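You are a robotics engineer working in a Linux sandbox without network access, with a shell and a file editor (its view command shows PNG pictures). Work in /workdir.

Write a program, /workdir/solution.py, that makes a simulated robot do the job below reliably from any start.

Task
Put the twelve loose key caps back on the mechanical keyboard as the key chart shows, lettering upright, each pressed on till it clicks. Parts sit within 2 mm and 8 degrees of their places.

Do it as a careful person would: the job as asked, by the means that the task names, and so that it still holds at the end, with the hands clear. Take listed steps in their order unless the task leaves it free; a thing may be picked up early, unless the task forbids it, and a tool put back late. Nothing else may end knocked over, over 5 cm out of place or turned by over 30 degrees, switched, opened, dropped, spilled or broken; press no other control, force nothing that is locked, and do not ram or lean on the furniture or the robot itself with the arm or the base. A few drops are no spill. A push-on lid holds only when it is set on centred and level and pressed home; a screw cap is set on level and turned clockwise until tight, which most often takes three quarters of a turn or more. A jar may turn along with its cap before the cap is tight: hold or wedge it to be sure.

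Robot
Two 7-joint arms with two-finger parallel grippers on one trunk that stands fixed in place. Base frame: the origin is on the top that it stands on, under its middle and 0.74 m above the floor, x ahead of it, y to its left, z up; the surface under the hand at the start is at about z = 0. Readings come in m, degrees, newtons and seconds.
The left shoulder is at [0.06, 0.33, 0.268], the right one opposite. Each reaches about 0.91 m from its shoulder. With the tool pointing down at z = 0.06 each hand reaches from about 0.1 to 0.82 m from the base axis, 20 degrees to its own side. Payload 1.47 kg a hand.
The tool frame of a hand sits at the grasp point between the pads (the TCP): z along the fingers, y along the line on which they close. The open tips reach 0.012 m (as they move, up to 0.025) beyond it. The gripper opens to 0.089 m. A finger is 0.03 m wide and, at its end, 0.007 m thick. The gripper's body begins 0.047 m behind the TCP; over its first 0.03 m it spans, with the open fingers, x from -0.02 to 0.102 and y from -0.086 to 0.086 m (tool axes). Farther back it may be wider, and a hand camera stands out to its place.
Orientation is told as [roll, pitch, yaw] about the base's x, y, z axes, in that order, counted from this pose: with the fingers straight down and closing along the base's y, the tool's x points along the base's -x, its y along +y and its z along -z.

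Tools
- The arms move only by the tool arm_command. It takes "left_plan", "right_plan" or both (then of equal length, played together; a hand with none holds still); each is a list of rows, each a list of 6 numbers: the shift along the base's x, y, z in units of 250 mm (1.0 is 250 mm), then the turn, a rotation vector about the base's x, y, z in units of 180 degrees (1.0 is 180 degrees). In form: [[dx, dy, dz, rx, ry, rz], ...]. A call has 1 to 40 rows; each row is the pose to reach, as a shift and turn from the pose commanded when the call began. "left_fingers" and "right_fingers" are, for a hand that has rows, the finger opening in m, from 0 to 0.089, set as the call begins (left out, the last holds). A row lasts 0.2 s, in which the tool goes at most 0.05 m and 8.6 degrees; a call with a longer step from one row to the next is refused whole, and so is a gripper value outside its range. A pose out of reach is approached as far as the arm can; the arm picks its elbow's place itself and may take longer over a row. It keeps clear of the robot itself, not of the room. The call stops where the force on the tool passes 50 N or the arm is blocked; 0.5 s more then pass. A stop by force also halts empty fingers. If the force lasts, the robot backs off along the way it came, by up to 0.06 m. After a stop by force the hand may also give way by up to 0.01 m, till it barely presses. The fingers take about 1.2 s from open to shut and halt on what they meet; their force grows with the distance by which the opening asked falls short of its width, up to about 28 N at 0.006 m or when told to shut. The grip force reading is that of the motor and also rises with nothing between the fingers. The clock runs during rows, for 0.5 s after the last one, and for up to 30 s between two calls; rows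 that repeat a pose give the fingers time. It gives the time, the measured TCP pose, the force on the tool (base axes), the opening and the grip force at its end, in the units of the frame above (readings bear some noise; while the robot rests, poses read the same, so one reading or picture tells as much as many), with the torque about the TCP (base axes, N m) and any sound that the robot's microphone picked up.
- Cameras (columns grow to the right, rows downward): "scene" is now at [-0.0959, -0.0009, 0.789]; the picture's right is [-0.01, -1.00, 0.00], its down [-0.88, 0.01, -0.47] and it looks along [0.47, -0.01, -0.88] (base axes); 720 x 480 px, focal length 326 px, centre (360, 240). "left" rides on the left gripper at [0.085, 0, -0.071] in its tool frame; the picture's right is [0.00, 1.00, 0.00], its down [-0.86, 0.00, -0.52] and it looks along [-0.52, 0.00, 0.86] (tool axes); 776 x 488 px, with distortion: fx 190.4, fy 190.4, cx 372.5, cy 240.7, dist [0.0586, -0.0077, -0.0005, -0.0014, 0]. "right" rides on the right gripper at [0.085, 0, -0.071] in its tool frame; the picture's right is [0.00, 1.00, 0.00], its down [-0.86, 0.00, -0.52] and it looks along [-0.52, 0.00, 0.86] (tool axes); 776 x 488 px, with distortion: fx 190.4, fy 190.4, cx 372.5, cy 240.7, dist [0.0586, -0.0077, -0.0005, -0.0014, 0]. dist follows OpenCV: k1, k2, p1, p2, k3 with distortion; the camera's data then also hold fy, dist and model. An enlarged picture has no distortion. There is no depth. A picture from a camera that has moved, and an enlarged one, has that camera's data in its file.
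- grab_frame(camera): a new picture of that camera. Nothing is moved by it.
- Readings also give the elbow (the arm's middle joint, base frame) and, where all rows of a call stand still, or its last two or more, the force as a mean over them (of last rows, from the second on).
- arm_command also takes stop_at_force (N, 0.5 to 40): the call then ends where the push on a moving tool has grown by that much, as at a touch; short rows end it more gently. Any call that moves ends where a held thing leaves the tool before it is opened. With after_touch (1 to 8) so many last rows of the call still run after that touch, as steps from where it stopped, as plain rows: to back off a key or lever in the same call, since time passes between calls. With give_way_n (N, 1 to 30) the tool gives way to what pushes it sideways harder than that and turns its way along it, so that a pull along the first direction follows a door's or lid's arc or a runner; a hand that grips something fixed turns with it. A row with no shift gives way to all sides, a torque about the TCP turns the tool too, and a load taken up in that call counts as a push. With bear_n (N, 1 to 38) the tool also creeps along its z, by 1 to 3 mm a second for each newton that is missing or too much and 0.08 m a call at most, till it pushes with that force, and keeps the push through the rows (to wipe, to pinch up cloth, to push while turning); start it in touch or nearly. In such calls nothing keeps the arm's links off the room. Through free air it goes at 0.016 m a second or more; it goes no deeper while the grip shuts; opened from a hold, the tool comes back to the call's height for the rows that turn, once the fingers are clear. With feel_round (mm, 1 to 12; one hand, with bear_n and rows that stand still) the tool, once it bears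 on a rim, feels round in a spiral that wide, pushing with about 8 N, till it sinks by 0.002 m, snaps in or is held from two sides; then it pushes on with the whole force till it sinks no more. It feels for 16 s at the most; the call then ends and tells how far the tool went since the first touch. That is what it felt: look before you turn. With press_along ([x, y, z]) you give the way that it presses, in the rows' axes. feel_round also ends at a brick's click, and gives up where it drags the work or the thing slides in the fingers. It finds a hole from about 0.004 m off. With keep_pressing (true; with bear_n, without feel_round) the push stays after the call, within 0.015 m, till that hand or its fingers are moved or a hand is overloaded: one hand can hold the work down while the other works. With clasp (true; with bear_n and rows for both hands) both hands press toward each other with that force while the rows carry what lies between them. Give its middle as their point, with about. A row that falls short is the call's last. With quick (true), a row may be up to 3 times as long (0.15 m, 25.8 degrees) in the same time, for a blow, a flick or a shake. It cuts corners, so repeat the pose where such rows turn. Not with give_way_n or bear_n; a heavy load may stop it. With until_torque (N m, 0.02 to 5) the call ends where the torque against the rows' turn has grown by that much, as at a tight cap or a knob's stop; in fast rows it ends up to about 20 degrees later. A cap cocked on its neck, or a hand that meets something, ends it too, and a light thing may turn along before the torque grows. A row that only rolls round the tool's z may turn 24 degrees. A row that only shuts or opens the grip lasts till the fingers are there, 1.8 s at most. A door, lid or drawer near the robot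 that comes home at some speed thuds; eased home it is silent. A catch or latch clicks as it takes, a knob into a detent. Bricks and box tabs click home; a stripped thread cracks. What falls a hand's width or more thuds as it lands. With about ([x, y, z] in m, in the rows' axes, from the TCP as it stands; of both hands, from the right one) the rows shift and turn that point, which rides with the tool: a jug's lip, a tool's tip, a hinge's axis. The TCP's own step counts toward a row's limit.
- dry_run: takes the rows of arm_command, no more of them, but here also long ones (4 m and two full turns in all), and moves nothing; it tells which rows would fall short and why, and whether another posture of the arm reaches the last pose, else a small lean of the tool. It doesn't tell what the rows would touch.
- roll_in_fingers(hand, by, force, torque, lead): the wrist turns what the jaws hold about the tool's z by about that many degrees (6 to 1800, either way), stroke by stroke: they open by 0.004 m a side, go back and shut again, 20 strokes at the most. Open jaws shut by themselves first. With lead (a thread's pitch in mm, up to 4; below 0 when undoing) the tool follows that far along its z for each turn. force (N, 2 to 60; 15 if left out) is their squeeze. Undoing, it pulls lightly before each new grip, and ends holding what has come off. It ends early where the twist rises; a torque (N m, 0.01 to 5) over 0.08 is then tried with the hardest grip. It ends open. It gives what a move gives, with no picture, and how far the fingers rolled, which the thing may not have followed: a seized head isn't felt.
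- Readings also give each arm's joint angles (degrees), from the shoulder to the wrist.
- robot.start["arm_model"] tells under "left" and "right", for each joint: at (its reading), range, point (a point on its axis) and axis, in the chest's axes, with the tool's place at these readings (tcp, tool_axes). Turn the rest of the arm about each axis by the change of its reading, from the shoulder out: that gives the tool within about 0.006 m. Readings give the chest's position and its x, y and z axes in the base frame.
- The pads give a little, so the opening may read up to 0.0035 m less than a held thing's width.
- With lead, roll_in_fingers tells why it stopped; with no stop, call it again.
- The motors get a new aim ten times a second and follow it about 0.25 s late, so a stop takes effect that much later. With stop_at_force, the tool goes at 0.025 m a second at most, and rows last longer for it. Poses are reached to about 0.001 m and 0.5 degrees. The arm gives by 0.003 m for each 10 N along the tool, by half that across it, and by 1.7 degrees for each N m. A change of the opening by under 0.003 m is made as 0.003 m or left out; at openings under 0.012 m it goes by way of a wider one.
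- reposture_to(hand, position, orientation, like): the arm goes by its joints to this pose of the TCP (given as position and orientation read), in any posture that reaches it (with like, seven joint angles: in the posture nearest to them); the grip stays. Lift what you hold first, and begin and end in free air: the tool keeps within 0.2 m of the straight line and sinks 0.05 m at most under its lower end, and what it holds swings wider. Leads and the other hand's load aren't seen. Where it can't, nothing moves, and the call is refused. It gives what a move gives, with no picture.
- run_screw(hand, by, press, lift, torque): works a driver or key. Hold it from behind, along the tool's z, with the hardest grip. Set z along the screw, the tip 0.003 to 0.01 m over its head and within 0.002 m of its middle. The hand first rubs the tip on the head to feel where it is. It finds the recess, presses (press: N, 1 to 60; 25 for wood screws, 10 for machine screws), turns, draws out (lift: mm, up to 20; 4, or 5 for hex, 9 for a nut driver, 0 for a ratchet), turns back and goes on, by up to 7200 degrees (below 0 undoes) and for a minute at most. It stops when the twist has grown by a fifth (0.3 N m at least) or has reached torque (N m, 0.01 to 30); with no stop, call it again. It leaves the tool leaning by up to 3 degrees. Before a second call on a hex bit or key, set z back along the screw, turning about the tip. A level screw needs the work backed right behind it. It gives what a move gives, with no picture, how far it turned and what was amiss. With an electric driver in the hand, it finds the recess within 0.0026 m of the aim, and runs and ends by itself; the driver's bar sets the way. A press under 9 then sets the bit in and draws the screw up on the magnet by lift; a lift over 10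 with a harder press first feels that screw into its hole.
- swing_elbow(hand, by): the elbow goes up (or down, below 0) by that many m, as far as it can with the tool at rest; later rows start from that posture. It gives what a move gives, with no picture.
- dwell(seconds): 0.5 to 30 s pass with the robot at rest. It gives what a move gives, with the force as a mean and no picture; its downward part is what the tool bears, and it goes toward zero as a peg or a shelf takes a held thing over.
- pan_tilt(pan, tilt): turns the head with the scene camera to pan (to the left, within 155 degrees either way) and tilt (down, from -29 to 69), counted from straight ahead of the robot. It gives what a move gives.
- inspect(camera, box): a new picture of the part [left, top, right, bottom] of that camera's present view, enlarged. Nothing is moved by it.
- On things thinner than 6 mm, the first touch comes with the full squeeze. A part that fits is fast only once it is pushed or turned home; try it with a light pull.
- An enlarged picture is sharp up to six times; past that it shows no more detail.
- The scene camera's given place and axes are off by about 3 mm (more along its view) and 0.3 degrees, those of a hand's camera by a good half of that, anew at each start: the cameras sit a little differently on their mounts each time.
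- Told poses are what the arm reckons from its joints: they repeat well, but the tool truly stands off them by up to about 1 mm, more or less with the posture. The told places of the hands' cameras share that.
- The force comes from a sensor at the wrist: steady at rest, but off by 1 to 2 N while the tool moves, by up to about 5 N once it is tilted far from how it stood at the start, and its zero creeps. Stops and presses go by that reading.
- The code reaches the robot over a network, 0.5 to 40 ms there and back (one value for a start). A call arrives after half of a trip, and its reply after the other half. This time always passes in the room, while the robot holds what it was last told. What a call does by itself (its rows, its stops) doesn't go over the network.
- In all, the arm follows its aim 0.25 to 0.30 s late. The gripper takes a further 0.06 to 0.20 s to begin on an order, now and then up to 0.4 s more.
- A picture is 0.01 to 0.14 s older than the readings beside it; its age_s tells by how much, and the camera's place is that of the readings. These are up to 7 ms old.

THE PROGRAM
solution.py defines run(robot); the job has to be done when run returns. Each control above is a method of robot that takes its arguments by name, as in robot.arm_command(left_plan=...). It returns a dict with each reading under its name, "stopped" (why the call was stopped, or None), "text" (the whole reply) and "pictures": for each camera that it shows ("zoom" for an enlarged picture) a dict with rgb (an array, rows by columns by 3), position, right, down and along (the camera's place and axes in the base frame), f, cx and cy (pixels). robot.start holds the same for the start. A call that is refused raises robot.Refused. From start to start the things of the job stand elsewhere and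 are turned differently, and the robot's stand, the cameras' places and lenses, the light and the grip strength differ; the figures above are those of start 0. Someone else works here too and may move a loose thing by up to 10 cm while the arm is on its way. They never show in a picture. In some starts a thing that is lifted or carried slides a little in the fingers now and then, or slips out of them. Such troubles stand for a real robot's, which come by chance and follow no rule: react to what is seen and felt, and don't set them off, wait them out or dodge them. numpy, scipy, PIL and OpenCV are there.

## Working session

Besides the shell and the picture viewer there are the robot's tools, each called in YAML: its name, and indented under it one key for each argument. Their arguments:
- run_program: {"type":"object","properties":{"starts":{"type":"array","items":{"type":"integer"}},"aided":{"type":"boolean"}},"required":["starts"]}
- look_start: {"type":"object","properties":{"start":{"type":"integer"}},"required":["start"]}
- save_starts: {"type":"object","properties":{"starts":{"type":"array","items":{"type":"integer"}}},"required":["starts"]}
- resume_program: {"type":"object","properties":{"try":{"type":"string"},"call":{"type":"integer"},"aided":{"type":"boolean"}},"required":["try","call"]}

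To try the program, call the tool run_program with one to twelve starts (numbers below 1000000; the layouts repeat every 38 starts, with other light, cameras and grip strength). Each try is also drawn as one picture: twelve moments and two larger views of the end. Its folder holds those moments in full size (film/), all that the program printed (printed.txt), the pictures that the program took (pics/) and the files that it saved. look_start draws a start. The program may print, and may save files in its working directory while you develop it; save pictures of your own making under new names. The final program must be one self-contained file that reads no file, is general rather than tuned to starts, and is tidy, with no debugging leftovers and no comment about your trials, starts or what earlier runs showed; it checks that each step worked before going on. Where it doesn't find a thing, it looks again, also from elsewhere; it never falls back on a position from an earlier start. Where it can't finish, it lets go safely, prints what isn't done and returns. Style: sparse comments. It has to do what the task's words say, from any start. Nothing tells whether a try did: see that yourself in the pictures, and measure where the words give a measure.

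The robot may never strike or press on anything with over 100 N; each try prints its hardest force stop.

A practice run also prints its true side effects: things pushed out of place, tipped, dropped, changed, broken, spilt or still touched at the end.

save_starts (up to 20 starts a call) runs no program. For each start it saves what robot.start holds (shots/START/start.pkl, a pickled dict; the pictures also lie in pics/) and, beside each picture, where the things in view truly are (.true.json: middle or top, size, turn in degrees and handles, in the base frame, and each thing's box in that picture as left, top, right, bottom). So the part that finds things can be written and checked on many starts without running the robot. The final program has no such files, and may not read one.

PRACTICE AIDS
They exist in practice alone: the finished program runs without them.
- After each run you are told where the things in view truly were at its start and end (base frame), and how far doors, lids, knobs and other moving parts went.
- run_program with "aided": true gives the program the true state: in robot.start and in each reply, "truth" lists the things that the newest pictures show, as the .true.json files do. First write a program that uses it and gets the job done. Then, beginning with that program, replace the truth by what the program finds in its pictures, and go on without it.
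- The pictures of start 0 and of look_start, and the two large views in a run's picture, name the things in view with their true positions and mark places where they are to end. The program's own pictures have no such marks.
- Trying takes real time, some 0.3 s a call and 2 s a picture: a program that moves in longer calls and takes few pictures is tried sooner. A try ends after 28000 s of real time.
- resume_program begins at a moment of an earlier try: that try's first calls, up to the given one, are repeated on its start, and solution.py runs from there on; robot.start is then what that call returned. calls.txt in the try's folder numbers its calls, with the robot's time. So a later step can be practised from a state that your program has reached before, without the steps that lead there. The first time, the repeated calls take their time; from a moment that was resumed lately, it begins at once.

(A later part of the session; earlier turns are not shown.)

run_program:
  starts: [272,273,274,275,276,277,278,279,280,281,282,283]

```text
start 272: the program ran to its end; ended at 570 s after 527 calls; force stops 0; side effects: none; picture: runs/071_start272/film.png
truly, at the start (base frame, m): key cap middle [0.4, -0.039, 0.006], turned -72.0 degrees; key cap middle [0.387, -0.276, 0.006], turned -144.0 degrees; key cap middle [0.292, -0.707, 0.006], turned -94.0 degrees; key cap middle [0.151, -0.644, 0.006], turned -151.0 degrees; key cap middle [0.165, -0.4, 0.006], turned -133.0 degrees; key cap middle [0.353, -0.051, 0.006], turned 66.0 degrees; key cap middle [0.282, -0.666, 0.006], turned 145.0 degrees; key cap middle [0.136, -0.203, 0.006], turned 115.0 degrees; key cap middle [0.13, -0.12, 0.006], turned 13.0 degrees; key cap middle [0.387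, -0.232, 0.006], turned 180.0 degrees; key cap middle [0.425, -0.774, 0.006], turned 50.0 degrees; key cap middle [0.409, -0.517, 0.006], turned 107.0 degrees; key chart middle [0.526, -0.278, 0.089], turned -85.0 degrees; colour ink cartridge middle [0.321, 0.299, 0.11], turned -90.0 degrees
truly, at the end (base frame, m): key cap middle [0.335, -0.274, 0.03], turned -90.0 degrees; key cap middle [0.335, -0.293, 0.03], turned -90.0 degrees; key cap middle [0.335, -0.312, 0.03], turned -91.0 degrees; key cap middle [0.335, -0.331, 0.03], turned -90.0 degrees; key cap middle [0.335, -0.36, 0.03], turned -90.0 degrees; key cap middle [0.335, -0.379, 0.03], turned -90.0 degrees; key cap middle [0.335, -0.398, 0.03], turned -90.0 degrees; key cap middle [0.335, -0.417, 0.03], turned -90.0 degrees; key cap middle [0.335, -0.445, 0.03], turned -90.0 degrees; key cap middle [0.335, -0.464, 0.03], turned -90.0 degrees; key cap middle [0.335, -0.484, 0.03], turned -90.0 degrees; key cap middle [0.335, -0.503, 0.03], turned -90.0 degrees
All twelve caps are on.

start 273: the program ran to its end; ended at 783 s after 715 calls; force stops 0; side effects: none; picture: runs/071_start273/film.png
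truly, at the start (base frame, m): key cap middle [0.271, 0.399, 0.006], turned -38.0 degrees; key cap middle [0.294, 0.26, 0.006], turned 72.0 degrees; key cap middle [0.343, -0.233, 0.006], turned 75.0 degrees; key cap middle [0.011, -0.219, 0.006], turned -77.0 degrees; key cap middle [0.121, -0.096, 0.006], turned 54.0 degrees; key cap middle [0.472, 0.285, 0.006], turned -179.0 degrees; key cap middle [0.066, -0.197, 0.006], turned -11.0 degrees; key cap middle [0.182, 0.277, 0.006], turned 103.0 degrees; key cap middle [0.019, 0.237, 0.006], turned 4.0 degrees; key cap middle [0.413, 0.291, 0.006], turned -53.0 degrees; key cap middle [0.336, -0.167, 0.006], turned -141.0 degrees; key cap middle [0.166, -0.188, 0.006], turned -70.0 degrees; key chart middle [0.482, 0.028, 0.089], turned -92.0 degrees; mechanical keyboard middle [0.23, 0.05, 0.018], turned -90.0 degrees
truly, at the end (base frame, m): key cap middle [0.285, 0.177, 0.03], turned -90.0 degrees; key cap middle [0.285, 0.158, 0.03], turned -90.0 degrees; key cap middle [0.285, 0.139, 0.03], turned -90.0 degrees; key cap middle [0.285, 0.12, 0.03], turned -90.0 degrees; key cap middle [0.285, 0.091, 0.03], turned -90.0 degrees; key cap middle [0.285, 0.072, 0.03], turned -90.0 degrees; key cap middle [0.285, 0.053, 0.03], turned -90.0 degrees; key cap middle [0.285, 0.034, 0.03], turned -90.0 degrees; key cap middle [0.285, 0.006, 0.03], turned -90.0 degrees; key cap middle [0.285, -0.013, 0.03], turned -90.0 degrees; key cap middle [0.285, -0.032, 0.03], turned -90.0 degrees; key cap middle [0.285, -0.052, 0.03], turned -90.0 degrees
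a cap slipped out of the fingers
a cap slipped out of the fingers
a cap slipped out of the fingers
All twelve caps are on.

start 274: the program ran to its end; ended at 747 s after 651 calls; force stops 0; side effects: none; picture: runs/071_start274/film.png
truly, at the start (base frame, m): key cap middle [0.184, 0.305, 0.006], turned -109.0 degrees; key cap middle [0.332, 0.27, 0.006], turned 51.0 degrees; key cap middle [0.192, -0.316, 0.006], turned -157.0 degrees; key cap middle [0.139, -0.171, 0.006], turned 129.0 degrees; key cap middle [-0.041, -0.064, 0.006], turned 140.0 degrees; key cap middle [0.287, 0.431, 0.006], turned 146.0 degrees; key cap middle [0.161, -0.215, 0.006], turned -128.0 degrees; key cap middle [0.016, 0.084, 0.006], turned -118.0 degrees; key cap middle [0.187, 0.373, 0.006], turned 71.0 degrees; key cap middle [0.342, 0.208, 0.006], turned 105.0 degrees; key cap middle [0.295, -0.194, 0.006], turned -160.0 degrees; key cap middle [0.319, -0.261, 0.006], turned 166.0 degrees; key chart middle [0.457, 0.126, 0.089], turned -91.0 degrees; mechanical keyboard middle [0.23, 0.05, 0.018], turned -90.0 degrees
truly, at the end (base frame, m): key cap middle [0.285, 0.176, 0.03], turned -90.0 degrees; key cap middle [0.285, 0.157, 0.03], turned -90.0 degrees; key cap middle [0.285, 0.138, 0.03], turned -90.0 degrees; key cap middle [0.285, 0.119, 0.03], turned -90.0 degrees; key cap middle [0.285, 0.091, 0.03], turned -90.0 degrees; key cap middle [0.285, 0.072, 0.03], turned -90.0 degrees; key cap middle [0.285, 0.053, 0.03], turned -90.0 degrees; key cap middle [0.285, 0.033, 0.03], turned -90.0 degrees; key cap middle [0.285, 0.005, 0.03], turned -91.0 degrees; key cap middle [0.285, -0.014, 0.03], turned -90.0 degrees; key cap middle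 [0.285, -0.033, 0.03], turned -90.0 degrees; key cap middle [0.285, -0.052, 0.03], turned -90.0 degrees
the left hand does not reach
a cap slipped out of the fingers
All twelve caps are on.

start 275: the program ran to its end; ended at 540 s after 521 calls; force stops 0; side effects: none; picture: runs/071_start275/film.png
truly, at the start (base frame, m): key cap middle [0.199, -0.032, 0.006], turned 132.0 degrees; key cap middle [0.372, -0.108, 0.006], turned -95.0 degrees; key cap middle [0.219, -0.626, 0.006], turned 106.0 degrees; key cap middle [0.305, -0.777, 0.006], turned -58.0 degrees; key cap middle [0.097, -0.632, 0.006], turned 31.0 degrees; key cap middle [0.277, -0.041, 0.006], turned -87.0 degrees; key cap middle [0.381, -0.584, 0.006], turned -52.0 degrees; key cap middle [0.181, -0.339, 0.006], turned -91.0 degrees; key cap middle [0.21, -0.154, 0.006], turned -130.0 degrees; key cap middle [0.384, -0.343, 0.006], turned -90.0 degrees; key cap middle [0.331, -0.608, 0.006], turned 8.0 degrees; key cap middle [0.401, -0.694, 0.006], turned 163.0 degrees; colour ink cartridge middle [0.321, 0.299, 0.11], turned -90.0 degrees; black ink cartridge middle [0.321, 0.326, 0.11], turned -90.0 degrees; clogged print head middle [0.316, 0.31, 0.095], turned -90.0 degrees; inkjet printer middle [0.34, 0.31, 0.063], turned -90.0 degrees
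truly, at the end (base frame, m): key cap middle [0.334, -0.273, 0.03], turned -90.0 degrees; key cap middle [0.334, -0.293, 0.03], turned -90.0 degrees; key cap middle [0.334, -0.312, 0.03], turned -90.0 degrees; key cap middle [0.334, -0.331, 0.03], turned -90.0 degrees; key cap middle [0.334, -0.359, 0.03], turned -90.0 degrees; key cap middle [0.334, -0.378, 0.03], turned -90.0 degrees; key cap middle [0.335, -0.397, 0.03], turned -90.0 degrees; key cap middle [0.335, -0.416, 0.03], turned -90.0 degrees; key cap middle [0.335, -0.445, 0.03], turned -90.0 degrees; key cap middle [0.335, -0.464, 0.03], turned -89.0 degrees; key cap middle [0.335, -0.483, 0.03], turned -90.0 degrees; key cap middle [0.335, -0.502, 0.03], turned -90.0 degrees
All twelve caps are on.

start 276: the program ran to its end; ended at 891 s after 764 calls; force stops 0; side effects: none; picture: runs/071_start276/film.png
truly, at the start (base frame, m): key cap middle [0.312, 0.355, 0.006], turned -53.0 degrees; key cap middle [0.214, 0.298, 0.006], turned -179.0 degrees; key cap middle [0.151, -0.167, 0.006], turned -113.0 degrees; key cap middle [0.096, -0.217, 0.006], turned 51.0 degrees; key cap middle [0.081, -0.055, 0.006], turned 61.0 degrees; key cap middle [0.171, 0.382, 0.006], turned 135.0 degrees; key cap middle [0.332, -0.099, 0.006], turned -96.0 degrees; key cap middle [0.066, 0.159, 0.006], turned 38.0 degrees; key cap middle [0.334, 0.171, 0.006], turned -92.0 degrees; key cap middle [0.187, -0.216, 0.006], turned 71.0 degrees; key cap middle [0.369, 0.033, 0.006], turned 66.0 degrees; key chart middle [0.498, 0.111, 0.089], turned -98.0 degrees; mechanical keyboard middle [0.23, 0.05, 0.018], turned -90.0 degrees
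truly, at the end (base frame, m): key cap middle [0.285, 0.177, 0.03], turned -90.0 degrees; key cap middle [0.285, 0.158, 0.03], turned -89.0 degrees; key cap middle [0.285, 0.139, 0.03], turned -90.0 degrees; key cap middle [0.285, 0.12, 0.03], turned -90.0 degrees; key cap middle [0.285, 0.091, 0.03], turned -90.0 degrees; key cap middle [0.285, 0.072, 0.03], turned -90.0 degrees; key cap middle [0.285, 0.053, 0.03], turned -90.0 degrees; key cap middle [0.285, 0.034, 0.03], turned -90.0 degrees; key cap middle [0.285, 0.005, 0.03], turned -90.0 degrees; key cap middle [0.285, -0.014, 0.03], turned -90.0 degrees; key cap middle [0.285, -0.033, 0.03], turned -90.0 degrees; key cap middle [0.285, -0.052, 0.03], turned -89.0 degrees
a cap slipped out of the fingers
a cap slipped out of the fingers
All twelve caps are on.

start 277: the program ran to its end; ended at 585 s after 524 calls; force stops 0; side effects: none; picture: runs/071_start277/film.png
truly, at the start (base frame, m): key cap middle [0.321, -0.079, 0.006], turned 26.0 degrees; key cap middle [0.36, -0.162, 0.006], turned -130.0 degrees; key cap middle [0.24, -0.661, 0.006], turned -154.0 degrees; key cap middle [0.11, -0.724, 0.006], turned 13.0 degrees; key cap middle [0.181, -0.449, 0.006], turned -35.0 degrees; key cap middle [0.412, -0.116, 0.006], turned -31.0 degrees; key cap middle [0.172, -0.588, 0.006], turned 85.0 degrees; key cap middle [0.149, -0.287, 0.006], turned -99.0 degrees; key cap middle [0.208, -0.104, 0.006], turned 71.0 degrees; key cap middle [0.408, -0.237, 0.006], turned 164.0 degrees; key cap middle [0.355, -0.669, 0.006], turned -94.0 degrees; key cap middle [0.383, -0.46, 0.006], turned -110.0 degrees; key chart middle [0.516, -0.338, 0.089], turned -89.0 degrees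; colour ink cartridge middle [0.321, 0.299, 0.11], turned -90.0 degrees; black ink cartridge middle [0.321, 0.326, 0.11], turned -90.0 degrees; clogged print head middle [0.316, 0.31, 0.095], turned -90.0 degrees
truly, at the end (base frame, m): key cap middle [0.334, -0.273, 0.03], turned -90.0 degrees; key cap middle [0.334, -0.292, 0.03], turned -89.0 degrees; key cap middle [0.334, -0.311, 0.03], turned -90.0 degrees; key cap middle [0.334, -0.33, 0.03], turned -90.0 degrees; key cap middle [0.334, -0.359, 0.03], turned -89.0 degrees; key cap middle [0.334, -0.378, 0.03], turned -90.0 degrees; key cap middle [0.334, -0.397, 0.03], turned -90.0 degrees; key cap middle [0.334, -0.416, 0.03], turned -90.0 degrees; key cap middle [0.334, -0.444, 0.03], turned -90.0 degrees; key cap middle [0.334, -0.463, 0.03], turned -90.0 degrees; key cap middle [0.335, -0.482, 0.03], turned -90.0 degrees; key cap middle [0.335, -0.502, 0.03], turned -90.0 degrees
All twelve caps are on.

start 278: the program ran to its end; ended at 731 s after 631 calls; force stops 0; side effects: none; picture: runs/071_start278/film.png
truly, at the start (base frame, m): key cap middle [0.355, 0.291, 0.006], turned 114.0 degrees; key cap middle [0.309, 0.185, 0.006], turned -86.0 degrees; key cap middle [0.22, -0.471, 0.006], turned 170.0 degrees; key cap middle [0.17, -0.303, 0.006], turned -2.0 degrees; key cap middle [0.105, -0.255, 0.006], turned 58.0 degrees; key cap middle [0.43, 0.188, 0.006], turned 123.0 degrees; key cap middle [0.231, -0.302, 0.006], turned -135.0 degrees; key cap middle [0.113, -0.092, 0.006], turned -161.0 degrees; key cap middle [-0.032, 0.274, 0.006], turned -86.0 degrees; key cap middle [0.288, 0.235, 0.006], turned -146.0 degrees; key cap middle [0.313, -0.364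, 0.006], turned -25.0 degrees; key cap middle [0.281, -0.308, 0.006], turned 147.0 degrees; key chart middle [0.475, -0.125, 0.089], turned -96.0 degrees; mechanical keyboard middle [0.23, -0.05, 0.018], turned -90.0 degrees
truly, at the end (base frame, m): key cap middle [0.284, 0.077, 0.03], turned -90.0 degrees; key cap middle [0.284, 0.058, 0.03], turned -89.0 degrees; key cap middle [0.284, 0.039, 0.03], turned -90.0 degrees; key cap middle [0.285, 0.02, 0.03], turned -90.0 degrees; key cap middle [0.285, -0.009, 0.03], turned -89.0 degrees; key cap middle [0.285, -0.028, 0.03], turned -90.0 degrees; key cap middle [0.285, -0.047, 0.03], turned -90.0 degrees; key cap middle [0.285, -0.066, 0.03], turned -90.0 degrees; key cap middle [0.285, -0.095, 0.03], turned -90.0 degrees; key cap middle [0.285, -0.114, 0.03], turned -90.0 degrees; key cap middle [0.285, -0.133, 0.03], turned -90.0 degrees; key cap middle [0.285, -0.152, 0.03], turned -90.0 degrees
the left hand cannot go on from there
the right hand cannot go on from there
the left hand cannot go on from there
All twelve caps are on.

start 279: the program ran to its end; ended at 541 s after 499 calls; force stops 0; side effects: none; picture: runs/071_start279/film.png
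truly, at the start (base frame, m): key cap middle [0.276, -0.038, 0.006], turned 36.0 degrees; key cap middle [0.308, -0.126, 0.006], turned -93.0 degrees; key cap middle [0.216, -0.755, 0.006], turned 32.0 degrees; key cap middle [0.125, -0.624, 0.006], turned 50.0 degrees; key cap middle [0.084, -0.446, 0.006], turned -93.0 degrees; key cap middle [0.365, -0.044, 0.006], turned -3.0 degrees; key cap middle [0.341, -0.65, 0.006], turned -79.0 degrees; key cap middle [0.178, -0.219, 0.006], turned -19.0 degrees; key cap middle [0.148, -0.039, 0.006], turned -129.0 degrees; key cap middle [0.404, -0.22, 0.006], turned 21.0 degrees; key cap middle [0.441, -0.685, 0.006], turned 29.0 degrees; key cap middle [0.39, -0.301, 0.006], turned -113.0 degrees; colour ink cartridge middle [0.321, 0.299, 0.11], turned -90.0 degrees; key chart middle [0.542, -0.359, 0.089], turned -98.0 degrees; black ink cartridge middle [0.321, 0.326, 0.11], turned -90.0 degrees; clogged print head middle [0.316, 0.31, 0.095], turned -90.0 degrees
truly, at the end (base frame, m): key cap middle [0.335, -0.274, 0.03], turned -90.0 degrees; key cap middle [0.335, -0.293, 0.03], turned -91.0 degrees; key cap middle [0.335, -0.312, 0.03], turned -90.0 degrees; key cap middle [0.335, -0.331, 0.03], turned -90.0 degrees; key cap middle [0.335, -0.36, 0.03], turned -90.0 degrees; key cap middle [0.335, -0.379, 0.03], turned -90.0 degrees; key cap middle [0.335, -0.398, 0.03], turned -90.0 degrees; key cap middle [0.335, -0.417, 0.03], turned -90.0 degrees; key cap middle [0.335, -0.445, 0.03], turned -90.0 degrees; key cap middle [0.335, -0.464, 0.03], turned -89.0 degrees; key cap middle [0.335, -0.484, 0.03], turned -90.0 degrees; key cap middle [0.335, -0.503, 0.03], turned -90.0 degrees
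All twelve caps are on.

start 280: the program ran to its end; ended at 674 s after 599 calls; force stops 0; side effects: none; picture: runs/071_start280/film.png
truly, at the start (base frame, m): key cap middle [0.234, -0.015, 0.006], turned -58.0 degrees; key cap middle [0.251, -0.152, 0.006], turned 109.0 degrees; key cap middle [0.158, -0.752, 0.006], turned -50.0 degrees; key cap middle [0.123, -0.61, 0.006], turned 7.0 degrees; key cap middle [0.141, -0.566, 0.006], turned -25.0 degrees; key cap middle [0.425, -0.22, 0.006], turned 108.0 degrees; key cap middle [0.397, -0.589, 0.006], turned 78.0 degrees; key cap middle [0.172, -0.485, 0.006], turned -53.0 degrees; key cap middle [0.013, -0.208, 0.006], turned 57.0 degrees; key cap middle [0.398, -0.348, 0.006], turned 66.0 degrees; key cap middle [0.476, -0.649, 0.006], turned 171.0 degrees; key cap middle [0.257, -0.622, 0.006], turned -37.0 degrees; key chart middle [0.535, -0.3, 0.089], turned -91.0 degrees; colour ink cartridge middle [0.321, 0.299, 0.11], turned -90.0 degrees; black ink cartridge middle [0.321, 0.326, 0.11], turned -90.0 degrees; clogged print head middle [0.316, 0.31, 0.095], turned -90.0 degrees
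truly, at the end (base frame, m): key cap middle [0.335, -0.274, 0.03], turned -90.0 degrees; key cap middle [0.335, -0.293, 0.03], turned -89.0 degrees; key cap middle [0.335, -0.312, 0.03], turned -90.0 degrees; key cap middle [0.335, -0.331, 0.03], turned -90.0 degrees; key cap middle [0.335, -0.36, 0.03], turned -89.0 degrees; key cap middle [0.335, -0.379, 0.03], turned -90.0 degrees; key cap middle [0.335, -0.398, 0.03], turned -90.0 degrees; key cap middle [0.335, -0.417, 0.03], turned -90.0 degrees; key cap middle [0.335, -0.445, 0.03], turned -90.0 degrees; key cap middle [0.335, -0.464, 0.03], turned -90.0 degrees; key cap middle [0.335, -0.484, 0.03], turned -90.0 degrees; key cap middle [0.335, -0.503, 0.03], turned -90.0 degrees
All twelve caps are on.

start 281: the program ran to its end; ended at 518 s after 505 calls; force stops 0; side effects: none; picture: runs/071_start281/film.png
truly, at the start (base frame, m): key cap middle [0.218, 0.117, 0.006], turned 33.0 degrees; key cap middle [0.225, -0.089, 0.006], turned -6.0 degrees; key cap middle [0.242, -0.59, 0.006], turned -109.0 degrees; key cap middle [0.054, -0.597, 0.006], turned -177.0 degrees; key cap middle [0.107, -0.419, 0.006], turned 14.0 degrees; key cap middle [0.365, 0.056, 0.006], turned 108.0 degrees; key cap middle [0.396, -0.445, 0.006], turned -38.0 degrees; key cap middle [0.173, -0.128, 0.006], turned 66.0 degrees; key cap middle [0.352, -0.067, 0.006], turned -112.0 degrees; key cap middle [0.389, -0.157, 0.006], turned -31.0 degrees; key cap middle [0.308, -0.542, 0.006], turned -52.0 degrees; key cap middle [0.5, -0.487, 0.006], turned -69.0 degrees; key chart middle [0.538, -0.207, 0.089], turned -87.0 degrees; mechanical keyboard middle [0.28, -0.3, 0.018], turned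 -90.0 degrees
truly, at the end (base frame, m): key cap middle [0.335, -0.174, 0.03], turned -90.0 degrees; key cap middle [0.335, -0.193, 0.03], turned -91.0 degrees; key cap middle [0.335, -0.212, 0.03], turned -90.0 degrees; key cap middle [0.335, -0.231, 0.03], turned -90.0 degrees; key cap middle [0.335, -0.26, 0.03], turned -90.0 degrees; key cap middle [0.335, -0.279, 0.03], turned -90.0 degrees; key cap middle [0.335, -0.298, 0.03], turned -90.0 degrees; key cap middle [0.335, -0.317, 0.03], turned -90.0 degrees; key cap middle [0.334, -0.346, 0.03], turned -90.0 degrees; key cap middle [0.334, -0.365, 0.03], turned -90.0 degrees; key cap middle [0.334, -0.384, 0.03], turned -90.0 degrees; key cap middle [0.334, -0.403, 0.03], turned -90.0 degrees
All twelve caps are on.

start 282: the program ran to its end; ended at 756 s after 711 calls; force stops 0; side effects: none; picture: runs/071_start282/film.png
truly, at the start (base frame, m): key cap middle [0.166, -0.076, 0.006], turned 159.0 degrees; key cap middle [0.389, -0.214, 0.006], turned 37.0 degrees; key cap middle [0.471, -0.66, 0.006], turned 118.0 degrees; key cap middle [0.161, -0.61, 0.006], turned 119.0 degrees; key cap middle [0.17, -0.416, 0.006], turned -105.0 degrees; key cap middle [0.292, -0.188, 0.006], turned -164.0 degrees; key cap middle [0.311, -0.629, 0.006], turned 1.0 degrees; key cap middle [0.195, -0.168, 0.006], turned -150.0 degrees; key cap middle [0.119, -0.106, 0.006], turned 80.0 degrees; key cap middle [0.379, -0.113, 0.006], turned 67.0 degrees; key cap middle [0.363, -0.623, 0.006], turned -169.0 degrees; key cap middle [0.411, -0.535, 0.006], turned -77.0 degrees; colour ink cartridge middle [0.321, 0.299, 0.11], turned -90.0 degrees; key chart middle [0.538, -0.409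, 0.089], turned -97.0 degrees
truly, at the end (base frame, m): key cap middle [0.335, -0.274, 0.03], turned -90.0 degrees; key cap middle [0.335, -0.293, 0.03], turned -90.0 degrees; key cap middle [0.335, -0.312, 0.03], turned -90.0 degrees; key cap middle [0.335, -0.331, 0.03], turned -90.0 degrees; key cap middle [0.335, -0.359, 0.03], turned -90.0 degrees; key cap middle [0.335, -0.378, 0.03], turned -90.0 degrees; key cap middle [0.335, -0.397, 0.03], turned -90.0 degrees; key cap middle [0.335, -0.416, 0.03], turned -90.0 degrees; key cap middle [0.335, -0.445, 0.03], turned -90.0 degrees; key cap middle [0.335, -0.464, 0.03], turned -90.0 degrees; key cap middle [0.335, -0.483, 0.03], turned -90.0 degrees; key cap middle [0.335, -0.502, 0.03], turned -90.0 degrees
a cap slipped out of the fingers
a cap slipped out of the fingers
no cap is between the fingers
All twelve caps are on.

start 283: the program ran to its end; ended at 506 s after 487 calls; force stops 0; side effects: none; picture: runs/071_start283/film.png
truly, at the start (base frame, m): key cap middle [0.407, -0.075, 0.006], turned -38.0 degrees; key cap middle [0.398, -0.183, 0.006], turned -104.0 degrees; key cap middle [0.333, -0.762, 0.006], turned -139.0 degrees; key cap middle [0.077, -0.715, 0.006], turned -29.0 degrees; key cap middle [0.176, -0.393, 0.006], turned -146.0 degrees; key cap middle [0.304, -0.134, 0.006], turned -160.0 degrees; key cap middle [0.168, -0.636, 0.006], turned -153.0 degrees; key cap middle [0.138, -0.114, 0.006], turned -171.0 degrees; key cap middle [0.202, -0.05, 0.006], turned 174.0 degrees; key cap middle [0.382, -0.299, 0.006], turned -161.0 degrees; key cap middle [0.322, -0.679, 0.006], turned -116.0 degrees; key cap middle [0.385, -0.566, 0.006],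 turned -161.0 degrees; colour ink cartridge middle [0.321, 0.299, 0.11], turned -90.0 degrees; black ink cartridge middle [0.321, 0.326, 0.11], turned -90.0 degrees; clogged print head middle [0.316, 0.31, 0.095], turned -90.0 degrees; inkjet printer middle [0.34, 0.31, 0.063], turned -90.0 degrees
truly, at the end (base frame, m): key cap middle [0.335, -0.274, 0.03], turned -90.0 degrees; key cap middle [0.335, -0.293, 0.03], turned -90.0 degrees; key cap middle [0.335, -0.312, 0.03], turned -90.0 degrees; key cap middle [0.335, -0.331, 0.03], turned -90.0 degrees; key cap middle [0.335, -0.359, 0.03], turned -90.0 degrees; key cap middle [0.335, -0.378, 0.03], turned -90.0 degrees; key cap middle [0.335, -0.397, 0.03], turned -90.0 degrees; key cap middle [0.335, -0.416, 0.03], turned -90.0 degrees; key cap middle [0.335, -0.445, 0.03], turned -90.0 degrees; key cap middle [0.335, -0.464, 0.03], turned -90.0 degrees; key cap middle [0.335, -0.483, 0.03], turned -90.0 degrees; key cap middle [0.335, -0.502, 0.03], turned -90.0 degrees
All twelve caps are on.
```

View /workdir/runs/071_start273/film.png

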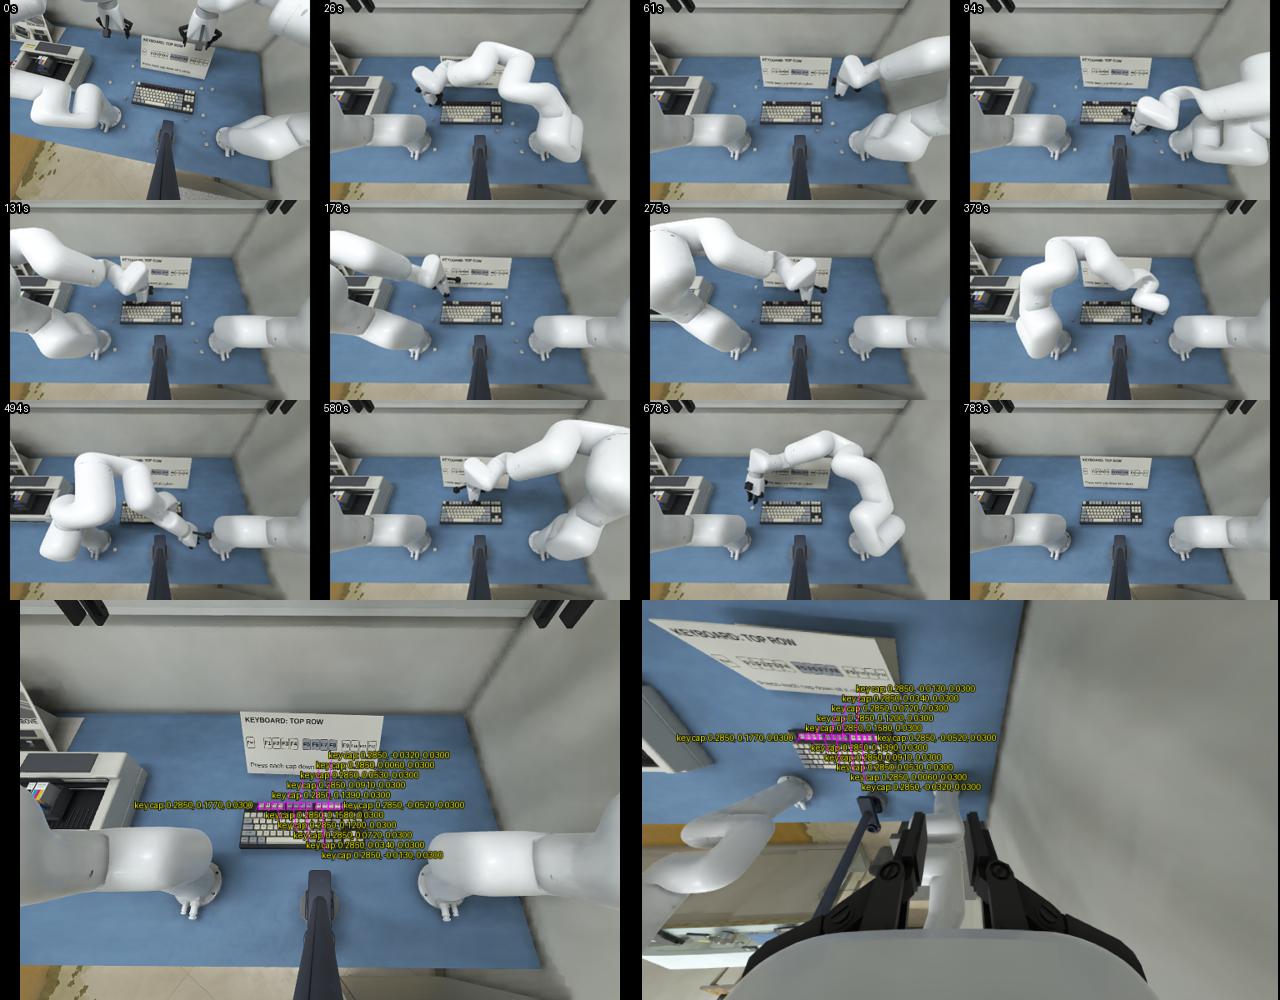

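run_program:
  starts: [284,285,286,287,288,289,290,291,292,293,294,295]

```text
start 284: the program ran to its end; ended at 718 s after 631 calls; force stops 0; side effects: none; picture: runs/072_start284/film.png
truly, at the start (base frame, m): key cap middle [0.257, 0.351, 0.006], turned -8.0 degrees; key cap middle [0.342, 0.285, 0.006], turned 105.0 degrees; key cap middle [0.071, -0.195, 0.006], turned 164.0 degrees; key cap middle [0.248, -0.284, 0.006], turned 97.0 degrees; key cap middle [0.114, 0.0, 0.006], turned 78.0 degrees; key cap middle [0.366, 0.347, 0.006], turned 28.0 degrees; key cap middle [0.327, -0.184, 0.006], turned 69.0 degrees; key cap middle [0.06, 0.184, 0.006], turned -6.0 degrees; key cap middle [0.107, 0.234, 0.006], turned -175.0 degrees; key cap middle [0.363, 0.134, 0.006], turned -23.0 degrees; key cap middle [0.378, -0.195, 0.006], turned -61.0 degrees; key cap middle [0.36, 0.032, 0.006], turned 95.0 degrees; key chart middle [0.494, 0.094, 0.089], turned -85.0 degrees; mechanical keyboard middle [0.23, 0.05, 0.018], turned -90.0 degrees
truly, at the end (base frame, m): key cap middle [0.285, 0.176, 0.03], turned -90.0 degrees; key cap middle [0.285, 0.157, 0.03], turned -90.0 degrees; key cap middle [0.285, 0.138, 0.03], turned -90.0 degrees; key cap middle [0.285, 0.119, 0.03], turned -90.0 degrees; key cap middle [0.285, 0.09, 0.03], turned -90.0 degrees; key cap middle [0.285, 0.071, 0.03], turned -90.0 degrees; key cap middle [0.285, 0.052, 0.03], turned -90.0 degrees; key cap middle [0.285, 0.033, 0.03], turned -90.0 degrees; key cap middle [0.285, 0.005, 0.03], turned -90.0 degrees; key cap middle [0.285, -0.014, 0.03], turned -90.0 degrees; key cap middle [0.285, -0.033, 0.03], turned -90.0 degrees; key cap middle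 [0.285, -0.052, 0.03], turned -90.0 degrees
no cap is between the fingers
a cap slipped out of the fingers
All twelve caps are on.

start 285: the program ran to its end; ended at 519 s after 476 calls; force stops 0; side effects: none; picture: runs/072_start285/film.png
truly, at the start (base frame, m): key cap middle [0.231, 0.026, 0.006], turned 176.0 degrees; key cap middle [0.238, -0.024, 0.006], turned 145.0 degrees; key cap middle [0.369, -0.65, 0.006], turned -49.0 degrees; key cap middle [0.111, -0.601, 0.006], turned -111.0 degrees; key cap middle [0.142, -0.234, 0.006], turned 149.0 degrees; key cap middle [0.374, -0.007, 0.006], turned 136.0 degrees; key cap middle [0.255, -0.564, 0.006], turned -102.0 degrees; key cap middle [0.226, -0.082, 0.006], turned -111.0 degrees; key cap middle [0.167, 0.012, 0.006], turned -110.0 degrees; key cap middle [0.402, -0.387, 0.006], turned 34.0 degrees; key cap middle [0.34, -0.536, 0.006], turned 156.0 degrees; key cap middle [0.398, -0.514, 0.006], turned -6.0 degrees; key chart middle [0.529, -0.236, 0.089], turned -87.0 degrees; mechanical keyboard middle [0.28, -0.3, 0.018], turned -90.0 degrees
truly, at the end (base frame, m): key cap middle [0.335, -0.173, 0.03], turned -90.0 degrees; key cap middle [0.335, -0.192, 0.03], turned -89.0 degrees; key cap middle [0.335, -0.212, 0.03], turned -90.0 degrees; key cap middle [0.335, -0.231, 0.03], turned -90.0 degrees; key cap middle [0.335, -0.259, 0.03], turned -90.0 degrees; key cap middle [0.335, -0.278, 0.03], turned -90.0 degrees; key cap middle [0.335, -0.297, 0.03], turned -90.0 degrees; key cap middle [0.335, -0.316, 0.03], turned -90.0 degrees; key cap middle [0.335, -0.345, 0.03], turned -90.0 degrees; key cap middle [0.335, -0.364, 0.03], turned -90.0 degrees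; key cap middle [0.335, -0.383, 0.03], turned -90.0 degrees; key cap middle [0.335, -0.402, 0.03], turned -90.0 degrees
All twelve caps are on.

start 286: the program ran to its end; ended at 529 s after 491 calls; force stops 0; side effects: none; picture: runs/072_start286/film.png
truly, at the start (base frame, m): key cap middle [0.427, -0.057, 0.006], turned 16.0 degrees; key cap middle [0.169, -0.178, 0.006], turned -131.0 degrees; key cap middle [0.157, -0.634, 0.006], turned -42.0 degrees; key cap middle [0.305, -0.688, 0.006], turned 119.0 degrees; key cap middle [0.157, -0.432, 0.006], turned 53.0 degrees; key cap middle [0.408, 0.022, 0.006], turned 63.0 degrees; key cap middle [0.251, -0.526, 0.006], turned -132.0 degrees; key cap middle [0.078, -0.136, 0.006], turned -22.0 degrees; key cap middle [0.224, 0.027, 0.006], turned -77.0 degrees; key cap middle [0.339, -0.058, 0.006], turned 117.0 degrees; key cap middle [0.194, -0.533, 0.006], turned 146.0 degrees; key cap middle [0.422, -0.544, 0.006], turned 103.0 degrees; key chart middle [0.549, -0.362, 0.089], turned -96.0 degrees; mechanical keyboard middle [0.28, -0.3, 0.018], turned -90.0 degrees
truly, at the end (base frame, m): key cap middle [0.335, -0.173, 0.03], turned -90.0 degrees; key cap middle [0.335, -0.192, 0.03], turned -90.0 degrees; key cap middle [0.335, -0.211, 0.03], turned -90.0 degrees; key cap middle [0.335, -0.23, 0.03], turned -90.0 degrees; key cap middle [0.335, -0.259, 0.03], turned -90.0 degrees; key cap middle [0.335, -0.278, 0.03], turned -90.0 degrees; key cap middle [0.335, -0.297, 0.03], turned -90.0 degrees; key cap middle [0.335, -0.316, 0.03], turned -90.0 degrees; key cap middle [0.335, -0.344, 0.03], turned -90.0 degrees; key cap middle [0.335, -0.364, 0.03], turned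 -90.0 degrees; key cap middle [0.335, -0.383, 0.03], turned -90.0 degrees; key cap middle [0.335, -0.402, 0.03], turned -90.0 degrees
no cap is between the fingers
All twelve caps are on.

start 287: the program ran to its end; ended at 707 s after 664 calls; force stops 0; side effects: none; picture: runs/072_start287/film.png
truly, at the start (base frame, m): key cap middle [0.195, -0.104, 0.006], turned -123.0 degrees; key cap middle [0.295, -0.089, 0.006], turned -33.0 degrees; key cap middle [0.13, -0.575, 0.006], turned 120.0 degrees; key cap middle [0.117, -0.666, 0.006], turned -83.0 degrees; key cap middle [0.008, -0.432, 0.006], turned 89.0 degrees; key cap middle [0.293, 0.018, 0.006], turned 160.0 degrees; key cap middle [0.195, -0.568, 0.006], turned -38.0 degrees; key cap middle [0.243, -0.063, 0.006], turned 17.0 degrees; key cap middle [0.093, 0.048, 0.006], turned -8.0 degrees; key cap middle [0.341, -0.369, 0.006], turned 7.0 degrees; key cap middle [0.272, -0.653, 0.006], turned -32.0 degrees; key cap middle [0.333, -0.478, 0.006], turned 154.0 degrees; key chart middle [0.5, -0.263, 0.089], turned -102.0 degrees; colour ink cartridge middle [0.271, 0.349, 0.11], turned -90.0 degrees
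truly, at the end (base frame, m): key cap middle [0.284, -0.224, 0.03], turned -90.0 degrees; key cap middle [0.284, -0.243, 0.03], turned -90.0 degrees; key cap middle [0.284, -0.262, 0.03], turned -90.0 degrees; key cap middle [0.284, -0.281, 0.03], turned -90.0 degrees; key cap middle [0.284, -0.31, 0.03], turned -90.0 degrees; key cap middle [0.284, -0.329, 0.03], turned -90.0 degrees; key cap middle [0.284, -0.348, 0.03], turned -90.0 degrees; key cap middle [0.284, -0.367, 0.03], turned -90.0 degrees; key cap middle [0.284, -0.395, 0.03], turned -90.0 degrees; key cap middle [0.284, -0.414, 0.03], turned -90.0 degrees; key cap middle [0.284, -0.433, 0.03], turned -90.0 degrees; key cap middle [0.284, -0.452, 0.03], turned -90.0 degrees
a cap slipped out of the fingers
All twelve caps are on.

start 288: the program ran to its end; ended at 587 s after 522 calls; force stops 0; side effects: none; picture: runs/072_start288/film.png
truly, at the start (base frame, m): key cap middle [0.292, -0.038, 0.006], turned 178.0 degrees; key cap middle [0.363, -0.044, 0.006], turned 147.0 degrees; key cap middle [0.236, -0.642, 0.006], turned 28.0 degrees; key cap middle [0.08, -0.565, 0.006], turned 41.0 degrees; key cap middle [0.217, -0.52, 0.006], turned 75.0 degrees; key cap middle [0.305, 0.038, 0.006], turned -24.0 degrees; key cap middle [0.329, -0.567, 0.006], turned -136.0 degrees; key cap middle [0.16, -0.281, 0.006], turned 15.0 degrees; key cap middle [0.383, -0.168, 0.006], turned 100.0 degrees; key cap middle [0.373, -0.644, 0.006], turned 74.0 degrees; key cap middle [0.39, -0.317, 0.006], turned 64.0 degrees
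truly, at the end (base frame, m): key cap middle [0.335, -0.174, 0.03], turned -89.0 degrees; key cap middle [0.335, -0.193, 0.03], turned -90.0 degrees; key cap middle [0.335, -0.212, 0.03], turned -90.0 degrees; key cap middle [0.335, -0.231, 0.03], turned -90.0 degrees; key cap middle [0.335, -0.259, 0.03], turned -90.0 degrees; key cap middle [0.335, -0.279, 0.03], turned -90.0 degrees; key cap middle [0.335, -0.298, 0.03], turned -90.0 degrees; key cap middle [0.335, -0.317, 0.03], turned -90.0 degrees; key cap middle [0.335, -0.345, 0.03], turned -91.0 degrees; key cap middle [0.335, -0.364, 0.03], turned -90.0 degrees; key cap middle [0.335, -0.383, 0.03], turned -90.0 degrees; key cap middle [0.335, -0.402, 0.03], turned -90.0 degrees
All twelve caps are on.

start 289: the program ran to its end; ended at 672 s after 590 calls; force stops 0; side effects: none; picture: runs/072_start289/film.png
truly, at the start (base frame, m): key cap middle [0.15, 0.261, 0.006], turned -145.0 degrees; key cap middle [0.36, 0.115, 0.006], turned -87.0 degrees; key cap middle [0.268, -0.262, 0.006], turned -9.0 degrees; key cap middle [0.189, -0.373, 0.006], turned -76.0 degrees; key cap middle [-0.013, -0.138, 0.006], turned 23.0 degrees; key cap middle [0.361, 0.223, 0.006], turned -82.0 degrees; key cap middle [0.31, -0.344, 0.006], turned -49.0 degrees; key cap middle [0.112, -0.014, 0.006], turned 104.0 degrees; key cap middle [0.125, 0.208, 0.006], turned 179.0 degrees; key cap middle [0.353, 0.02, 0.006], turned 40.0 degrees; key cap middle [0.21, -0.451, 0.006], turned 85.0 degrees; key cap middle [0.366, -0.215, 0.006], turned 99.0 degrees; key chart middle [0.473, -0.038, 0.089], turned -88.0 degrees; mechanical keyboard middle [0.23, -0.05, 0.018], turned -90.0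 degrees
truly, at the end (base frame, m): key cap middle [0.285, 0.076, 0.03], turned -90.0 degrees; key cap middle [0.285, 0.057, 0.03], turned -90.0 degrees; key cap middle [0.285, 0.038, 0.03], turned -90.0 degrees; key cap middle [0.285, 0.019, 0.03], turned -90.0 degrees; key cap middle [0.285, -0.009, 0.03], turned -90.0 degrees; key cap middle [0.285, -0.029, 0.03], turned -90.0 degrees; key cap middle [0.285, -0.048, 0.03], turned -90.0 degrees; key cap middle [0.285, -0.067, 0.03], turned -90.0 degrees; key cap middle [0.285, -0.095, 0.03], turned -90.0 degrees; key cap middle [0.285, -0.114, 0.03], turned -90.0 degrees; key cap middle [0.285, -0.133, 0.03], turned -90.0 degrees; key cap middle [0.285, -0.152, 0.03], turned -89.0 degrees
All twelve caps are on.

start 290: the program ran to its end; ended at 736 s after 675 calls; force stops 0; side effects: none; picture: runs/072_start290/film.png
truly, at the start (base frame, m): key cap middle [0.211, 0.283, 0.006], turned -28.0 degrees; key cap middle [0.185, 0.166, 0.006], turned -85.0 degrees; key cap middle [0.24, -0.269, 0.006], turned 35.0 degrees; key cap middle [0.059, -0.218, 0.006], turned -33.0 degrees; key cap middle [0.12, -0.192, 0.006], turned 15.0 degrees; key cap middle [0.337, 0.329, 0.006], turned -114.0 degrees; key cap middle [0.331, -0.275, 0.006], turned -179.0 degrees; key cap middle [0.101, -0.086, 0.006], turned -17.0 degrees; key cap middle [0.156, 0.251, 0.006], turned -165.0 degrees; key cap middle [0.333, 0.11, 0.006], turned 4.0 degrees; key cap middle [0.273, -0.358, 0.006], turned 160.0 degrees; key cap middle [0.334, -0.132, 0.006], turned 124.0 degrees; key chart middle [0.492, -0.04, 0.089], turned -81.0 degrees; mechanical keyboard middle [0.23, -0.05, 0.018], turned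 -90.0 degrees
truly, at the end (base frame, m): key cap middle [0.285, 0.076, 0.03], turned -90.0 degrees; key cap middle [0.285, 0.057, 0.03], turned -90.0 degrees; key cap middle [0.285, 0.038, 0.03], turned -90.0 degrees; key cap middle [0.285, 0.019, 0.03], turned -90.0 degrees; key cap middle [0.285, -0.01, 0.03], turned -90.0 degrees; key cap middle [0.285, -0.029, 0.03], turned -90.0 degrees; key cap middle [0.285, -0.048, 0.03], turned -90.0 degrees; key cap middle [0.285, -0.067, 0.03], turned -90.0 degrees; key cap middle [0.285, -0.096, 0.03], turned -90.0 degrees; key cap middle [0.285, -0.115, 0.03], turned -90.0 degrees; key cap middle [0.285, -0.134, 0.03], turned -90.0 degrees; key cap middle [0.285, -0.153, 0.03], turned -90.0 degrees
a cap slipped out of the fingers
a cap slipped out of the fingers
a cap slipped out of the fingers
All twelve caps are on.

start 291: the program ran to its end; ended at 541 s after 506 calls; force stops 0; side effects: none; picture: runs/072_start291/film.png
truly, at the start (base frame, m): key cap middle [0.186, 0.372, 0.006], turned -158.0 degrees; key cap middle [0.152, 0.313, 0.006], turned -17.0 degrees; key cap middle [0.103, -0.189, 0.006], turned -33.0 degrees; key cap middle [0.256, -0.261, 0.006], turned -92.0 degrees; key cap middle [0.12, -0.093, 0.006], turned 54.0 degrees; key cap middle [0.297, 0.284, 0.006], turned 80.0 degrees; key cap middle [0.245, -0.17, 0.006], turned -30.0 degrees; key cap middle [0.12, 0.065, 0.006], turned 120.0 degrees; key cap middle [0.232, 0.28, 0.006], turned 100.0 degrees; key cap middle [0.359, 0.294, 0.006], turned 77.0 degrees; key cap middle [0.415, -0.313, 0.006], turned -42.0 degrees; key cap middle [0.35, 0.041, 0.006], turned -88.0 degrees; key chart middle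 [0.468, 0.132, 0.089], turned -88.0 degrees; mechanical keyboard middle [0.23, 0.05, 0.018], turned -90.0 degrees
truly, at the end (base frame, m): key cap middle [0.284, 0.177, 0.03], turned -90.0 degrees; key cap middle [0.284, 0.158, 0.03], turned -90.0 degrees; key cap middle [0.284, 0.139, 0.03], turned -90.0 degrees; key cap middle [0.284, 0.12, 0.03], turned -90.0 degrees; key cap middle [0.285, 0.091, 0.03], turned -90.0 degrees; key cap middle [0.285, 0.072, 0.03], turned -90.0 degrees; key cap middle [0.285, 0.053, 0.03], turned -90.0 degrees; key cap middle [0.285, 0.034, 0.03], turned -90.0 degrees; key cap middle [0.285, 0.006, 0.03], turned -90.0 degrees; key cap middle [0.285, -0.013, 0.03], turned -90.0 degrees; key cap middle [0.285, -0.033, 0.03], turned -89.0 degrees; key cap middle [0.285, -0.052, 0.03], turned -90.0 degrees
All twelve caps are on.

start 292: the program ran to its end; ended at 474 s after 469 calls; force stops 0; side effects: none; picture: runs/072_start292/film.png
truly, at the start (base frame, m): key cap middle [0.315, -0.017, 0.006], turned 6.0 degrees; key cap middle [0.232, -0.065, 0.006], turned -40.0 degrees; key cap middle [0.191, -0.598, 0.006], turned -115.0 degrees; key cap middle [0.139, -0.571, 0.006], turned 57.0 degrees; key cap middle [0.135, -0.26, 0.006], turned 20.0 degrees; key cap middle [0.256, 0.019, 0.006], turned -102.0 degrees; key cap middle [0.381, -0.569, 0.006], turned -5.0 degrees; key cap middle [0.111, -0.115, 0.006], turned -21.0 degrees; key cap middle [0.124, -0.054, 0.006], turned -153.0 degrees; key cap middle [0.414, -0.204, 0.006], turned -95.0 degrees; key cap middle [0.213, -0.732, 0.006], turned 170.0 degrees; key cap middle [0.32, -0.519, 0.006], turned -46.0 degrees; key chart middle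 [0.561, -0.291, 0.089], turned -103.0 degrees; mechanical keyboard middle [0.28, -0.3, 0.018], turned -90.0 degrees
truly, at the end (base frame, m): key cap middle [0.335, -0.174, 0.03], turned -90.0 degrees; key cap middle [0.335, -0.193, 0.03], turned -90.0 degrees; key cap middle [0.335, -0.212, 0.03], turned -90.0 degrees; key cap middle [0.335, -0.231, 0.03], turned -90.0 degrees; key cap middle [0.335, -0.26, 0.03], turned -90.0 degrees; key cap middle [0.335, -0.279, 0.03], turned -90.0 degrees; key cap middle [0.335, -0.298, 0.03], turned -90.0 degrees; key cap middle [0.335, -0.317, 0.03], turned -90.0 degrees; key cap middle [0.335, -0.345, 0.03], turned -90.0 degrees; key cap middle [0.335, -0.364, 0.03], turned -90.0 degrees; key cap middle [0.335, -0.383, 0.03], turned -90.0 degrees; key cap middle [0.335, -0.402, 0.03], turned -90.0 degrees
a cap is not where it was
All twelve caps are on.

start 293: the program ran to its end; ended at 709 s after 664 calls; force stops 0; side effects: none; picture: runs/072_start293/film.png
truly, at the start (base frame, m): key cap middle [0.222, 0.144, 0.006], turned -48.0 degrees; key cap middle [0.126, -0.083, 0.006], turned -34.0 degrees; key cap middle [0.275, -0.539, 0.006], turned -109.0 degrees; key cap middle [0.136, -0.525, 0.006], turned 41.0 degrees; key cap middle [0.092, -0.44, 0.006], turned 164.0 degrees; key cap middle [0.354, -0.035, 0.006], turned 93.0 degrees; key cap middle [0.267, -0.474, 0.006], turned -97.0 degrees; key cap middle [0.062, -0.242, 0.006], turned -117.0 degrees; key cap middle [0.355, -0.246, 0.006], turned 24.0 degrees; key cap middle [0.472, -0.539, 0.006], turned -55.0 degrees; key cap middle [0.333, -0.325, 0.006], turned -63.0 degrees; key chart middle [0.486, -0.159,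 0.089], turned -93.0 degrees; mechanical keyboard middle [0.23, -0.25, 0.018], turned -90.0 degrees
truly, at the end (base frame, m): key cap middle [0.285, -0.124, 0.03], turned -90.0 degrees; key cap middle [0.285, -0.143, 0.03], turned -90.0 degrees; key cap middle [0.285, -0.162, 0.03], turned -90.0 degrees; key cap middle [0.285, -0.181, 0.03], turned -90.0 degrees; key cap middle [0.285, -0.21, 0.03], turned -90.0 degrees; key cap middle [0.285, -0.229, 0.03], turned -90.0 degrees; key cap middle [0.285, -0.248, 0.03], turned -90.0 degrees; key cap middle [0.285, -0.267, 0.03], turned -90.0 degrees; key cap middle [0.285, -0.296, 0.03], turned -91.0 degrees; key cap middle [0.285, -0.315, 0.03], turned -90.0 degrees; key cap middle [0.285, -0.334, 0.03], turned -90.0 degrees; key cap middle [0.285, -0.353, 0.03], turned -90.0 degrees
All twelve caps are on.

start 294: the program ran to its end; ended at 606 s after 535 calls; force stops 0; side effects: none; picture: runs/072_start294/film.png
truly, at the start (base frame, m): key cap middle [0.303, 0.29, 0.006], turned -27.0 degrees; key cap middle [0.251, 0.185, 0.006], turned 52.0 degrees; key cap middle [0.222, -0.312, 0.006], turned 147.0 degrees; key cap middle [0.265, -0.36, 0.006], turned 165.0 degrees; key cap middle [0.091, -0.158, 0.006], turned -76.0 degrees; key cap middle [0.309, 0.205, 0.006], turned -69.0 degrees; key cap middle [0.173, -0.292, 0.006], turned -84.0 degrees; key cap middle [0.019, 0.205, 0.006], turned -70.0 degrees; key cap middle [0.35, -0.049, 0.006], turned 4.0 degrees; key cap middle [0.339, -0.343, 0.006], turned -41.0 degrees; key cap middle [0.351, -0.218, 0.006], turned 149.0 degrees; key chart middle [0.498, 0.024, 0.089], turned -90.0 degrees; mechanical keyboard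 middle [0.23, -0.05, 0.018], turned -90.0 degrees
truly, at the end (base frame, m): key cap middle [0.285, 0.076, 0.03], turned -90.0 degrees; key cap middle [0.285, 0.057, 0.03], turned -90.0 degrees; key cap middle [0.285, 0.038, 0.03], turned -90.0 degrees; key cap middle [0.285, 0.019, 0.03], turned -91.0 degrees; key cap middle [0.285, -0.01, 0.03], turned -90.0 degrees; key cap middle [0.285, -0.029, 0.03], turned -90.0 degrees; key cap middle [0.285, -0.048, 0.03], turned -90.0 degrees; key cap middle [0.285, -0.067, 0.03], turned -90.0 degrees; key cap middle [0.285, -0.096, 0.03], turned -90.0 degrees; key cap middle [0.285, -0.115, 0.03], turned -90.0 degrees; key cap middle [0.285, -0.134, 0.03], turned -90.0 degrees; key cap middle [0.285, -0.153, 0.03], turned -90.0 degrees
All twelve caps are on.

start 295: the program ran to its end; ended at 502 s after 469 calls; force stops 0; side effects: none; picture: runs/072_start295/film.png
truly, at the start (base frame, m): key cap middle [0.247, -0.034, 0.006], turned 49.0 degrees; key cap middle [0.349, -0.102, 0.006], turned -83.0 degrees; key cap middle [0.298, -0.725, 0.006], turned 162.0 degrees; key cap middle [0.166, -0.674, 0.006], turned -67.0 degrees; key cap middle [0.148, -0.587, 0.006], turned 31.0 degrees; key cap middle [0.332, -0.004, 0.006], turned -78.0 degrees; key cap middle [0.092, -0.644, 0.006], turned 146.0 degrees; key cap middle [0.076, -0.114, 0.006], turned -167.0 degrees; key cap middle [0.137, 0.041, 0.006], turned 179.0 degrees; key cap middle [0.338, -0.293, 0.006], turned -138.0 degrees; key cap middle [0.241, -0.646, 0.006], turned -35.0 degrees; key cap middle [0.241, -0.572, 0.006], turned 114.0 degrees; key chart middle [0.508, -0.377, 0.089], turned -88.0 degrees; mechanical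 keyboard middle [0.23, -0.35, 0.018], turned -90.0 degrees
truly, at the end (base frame, m): key cap middle [0.285, -0.224, 0.03], turned -90.0 degrees; key cap middle [0.285, -0.243, 0.03], turned -90.0 degrees; key cap middle [0.285, -0.262, 0.03], turned -90.0 degrees; key cap middle [0.285, -0.281, 0.03], turned -90.0 degrees; key cap middle [0.285, -0.309, 0.03], turned -90.0 degrees; key cap middle [0.285, -0.328, 0.03], turned -90.0 degrees; key cap middle [0.285, -0.347, 0.03], turned -90.0 degrees; key cap middle [0.285, -0.366, 0.03], turned -90.0 degrees; key cap middle [0.285, -0.395, 0.03], turned -90.0 degrees; key cap middle [0.285, -0.414, 0.03], turned -90.0 degrees; key cap middle [0.285, -0.433, 0.03], turned -90.0 degrees; key cap middle [0.285, -0.452, 0.03], turned -90.0 degrees
All twelve caps are on.
```

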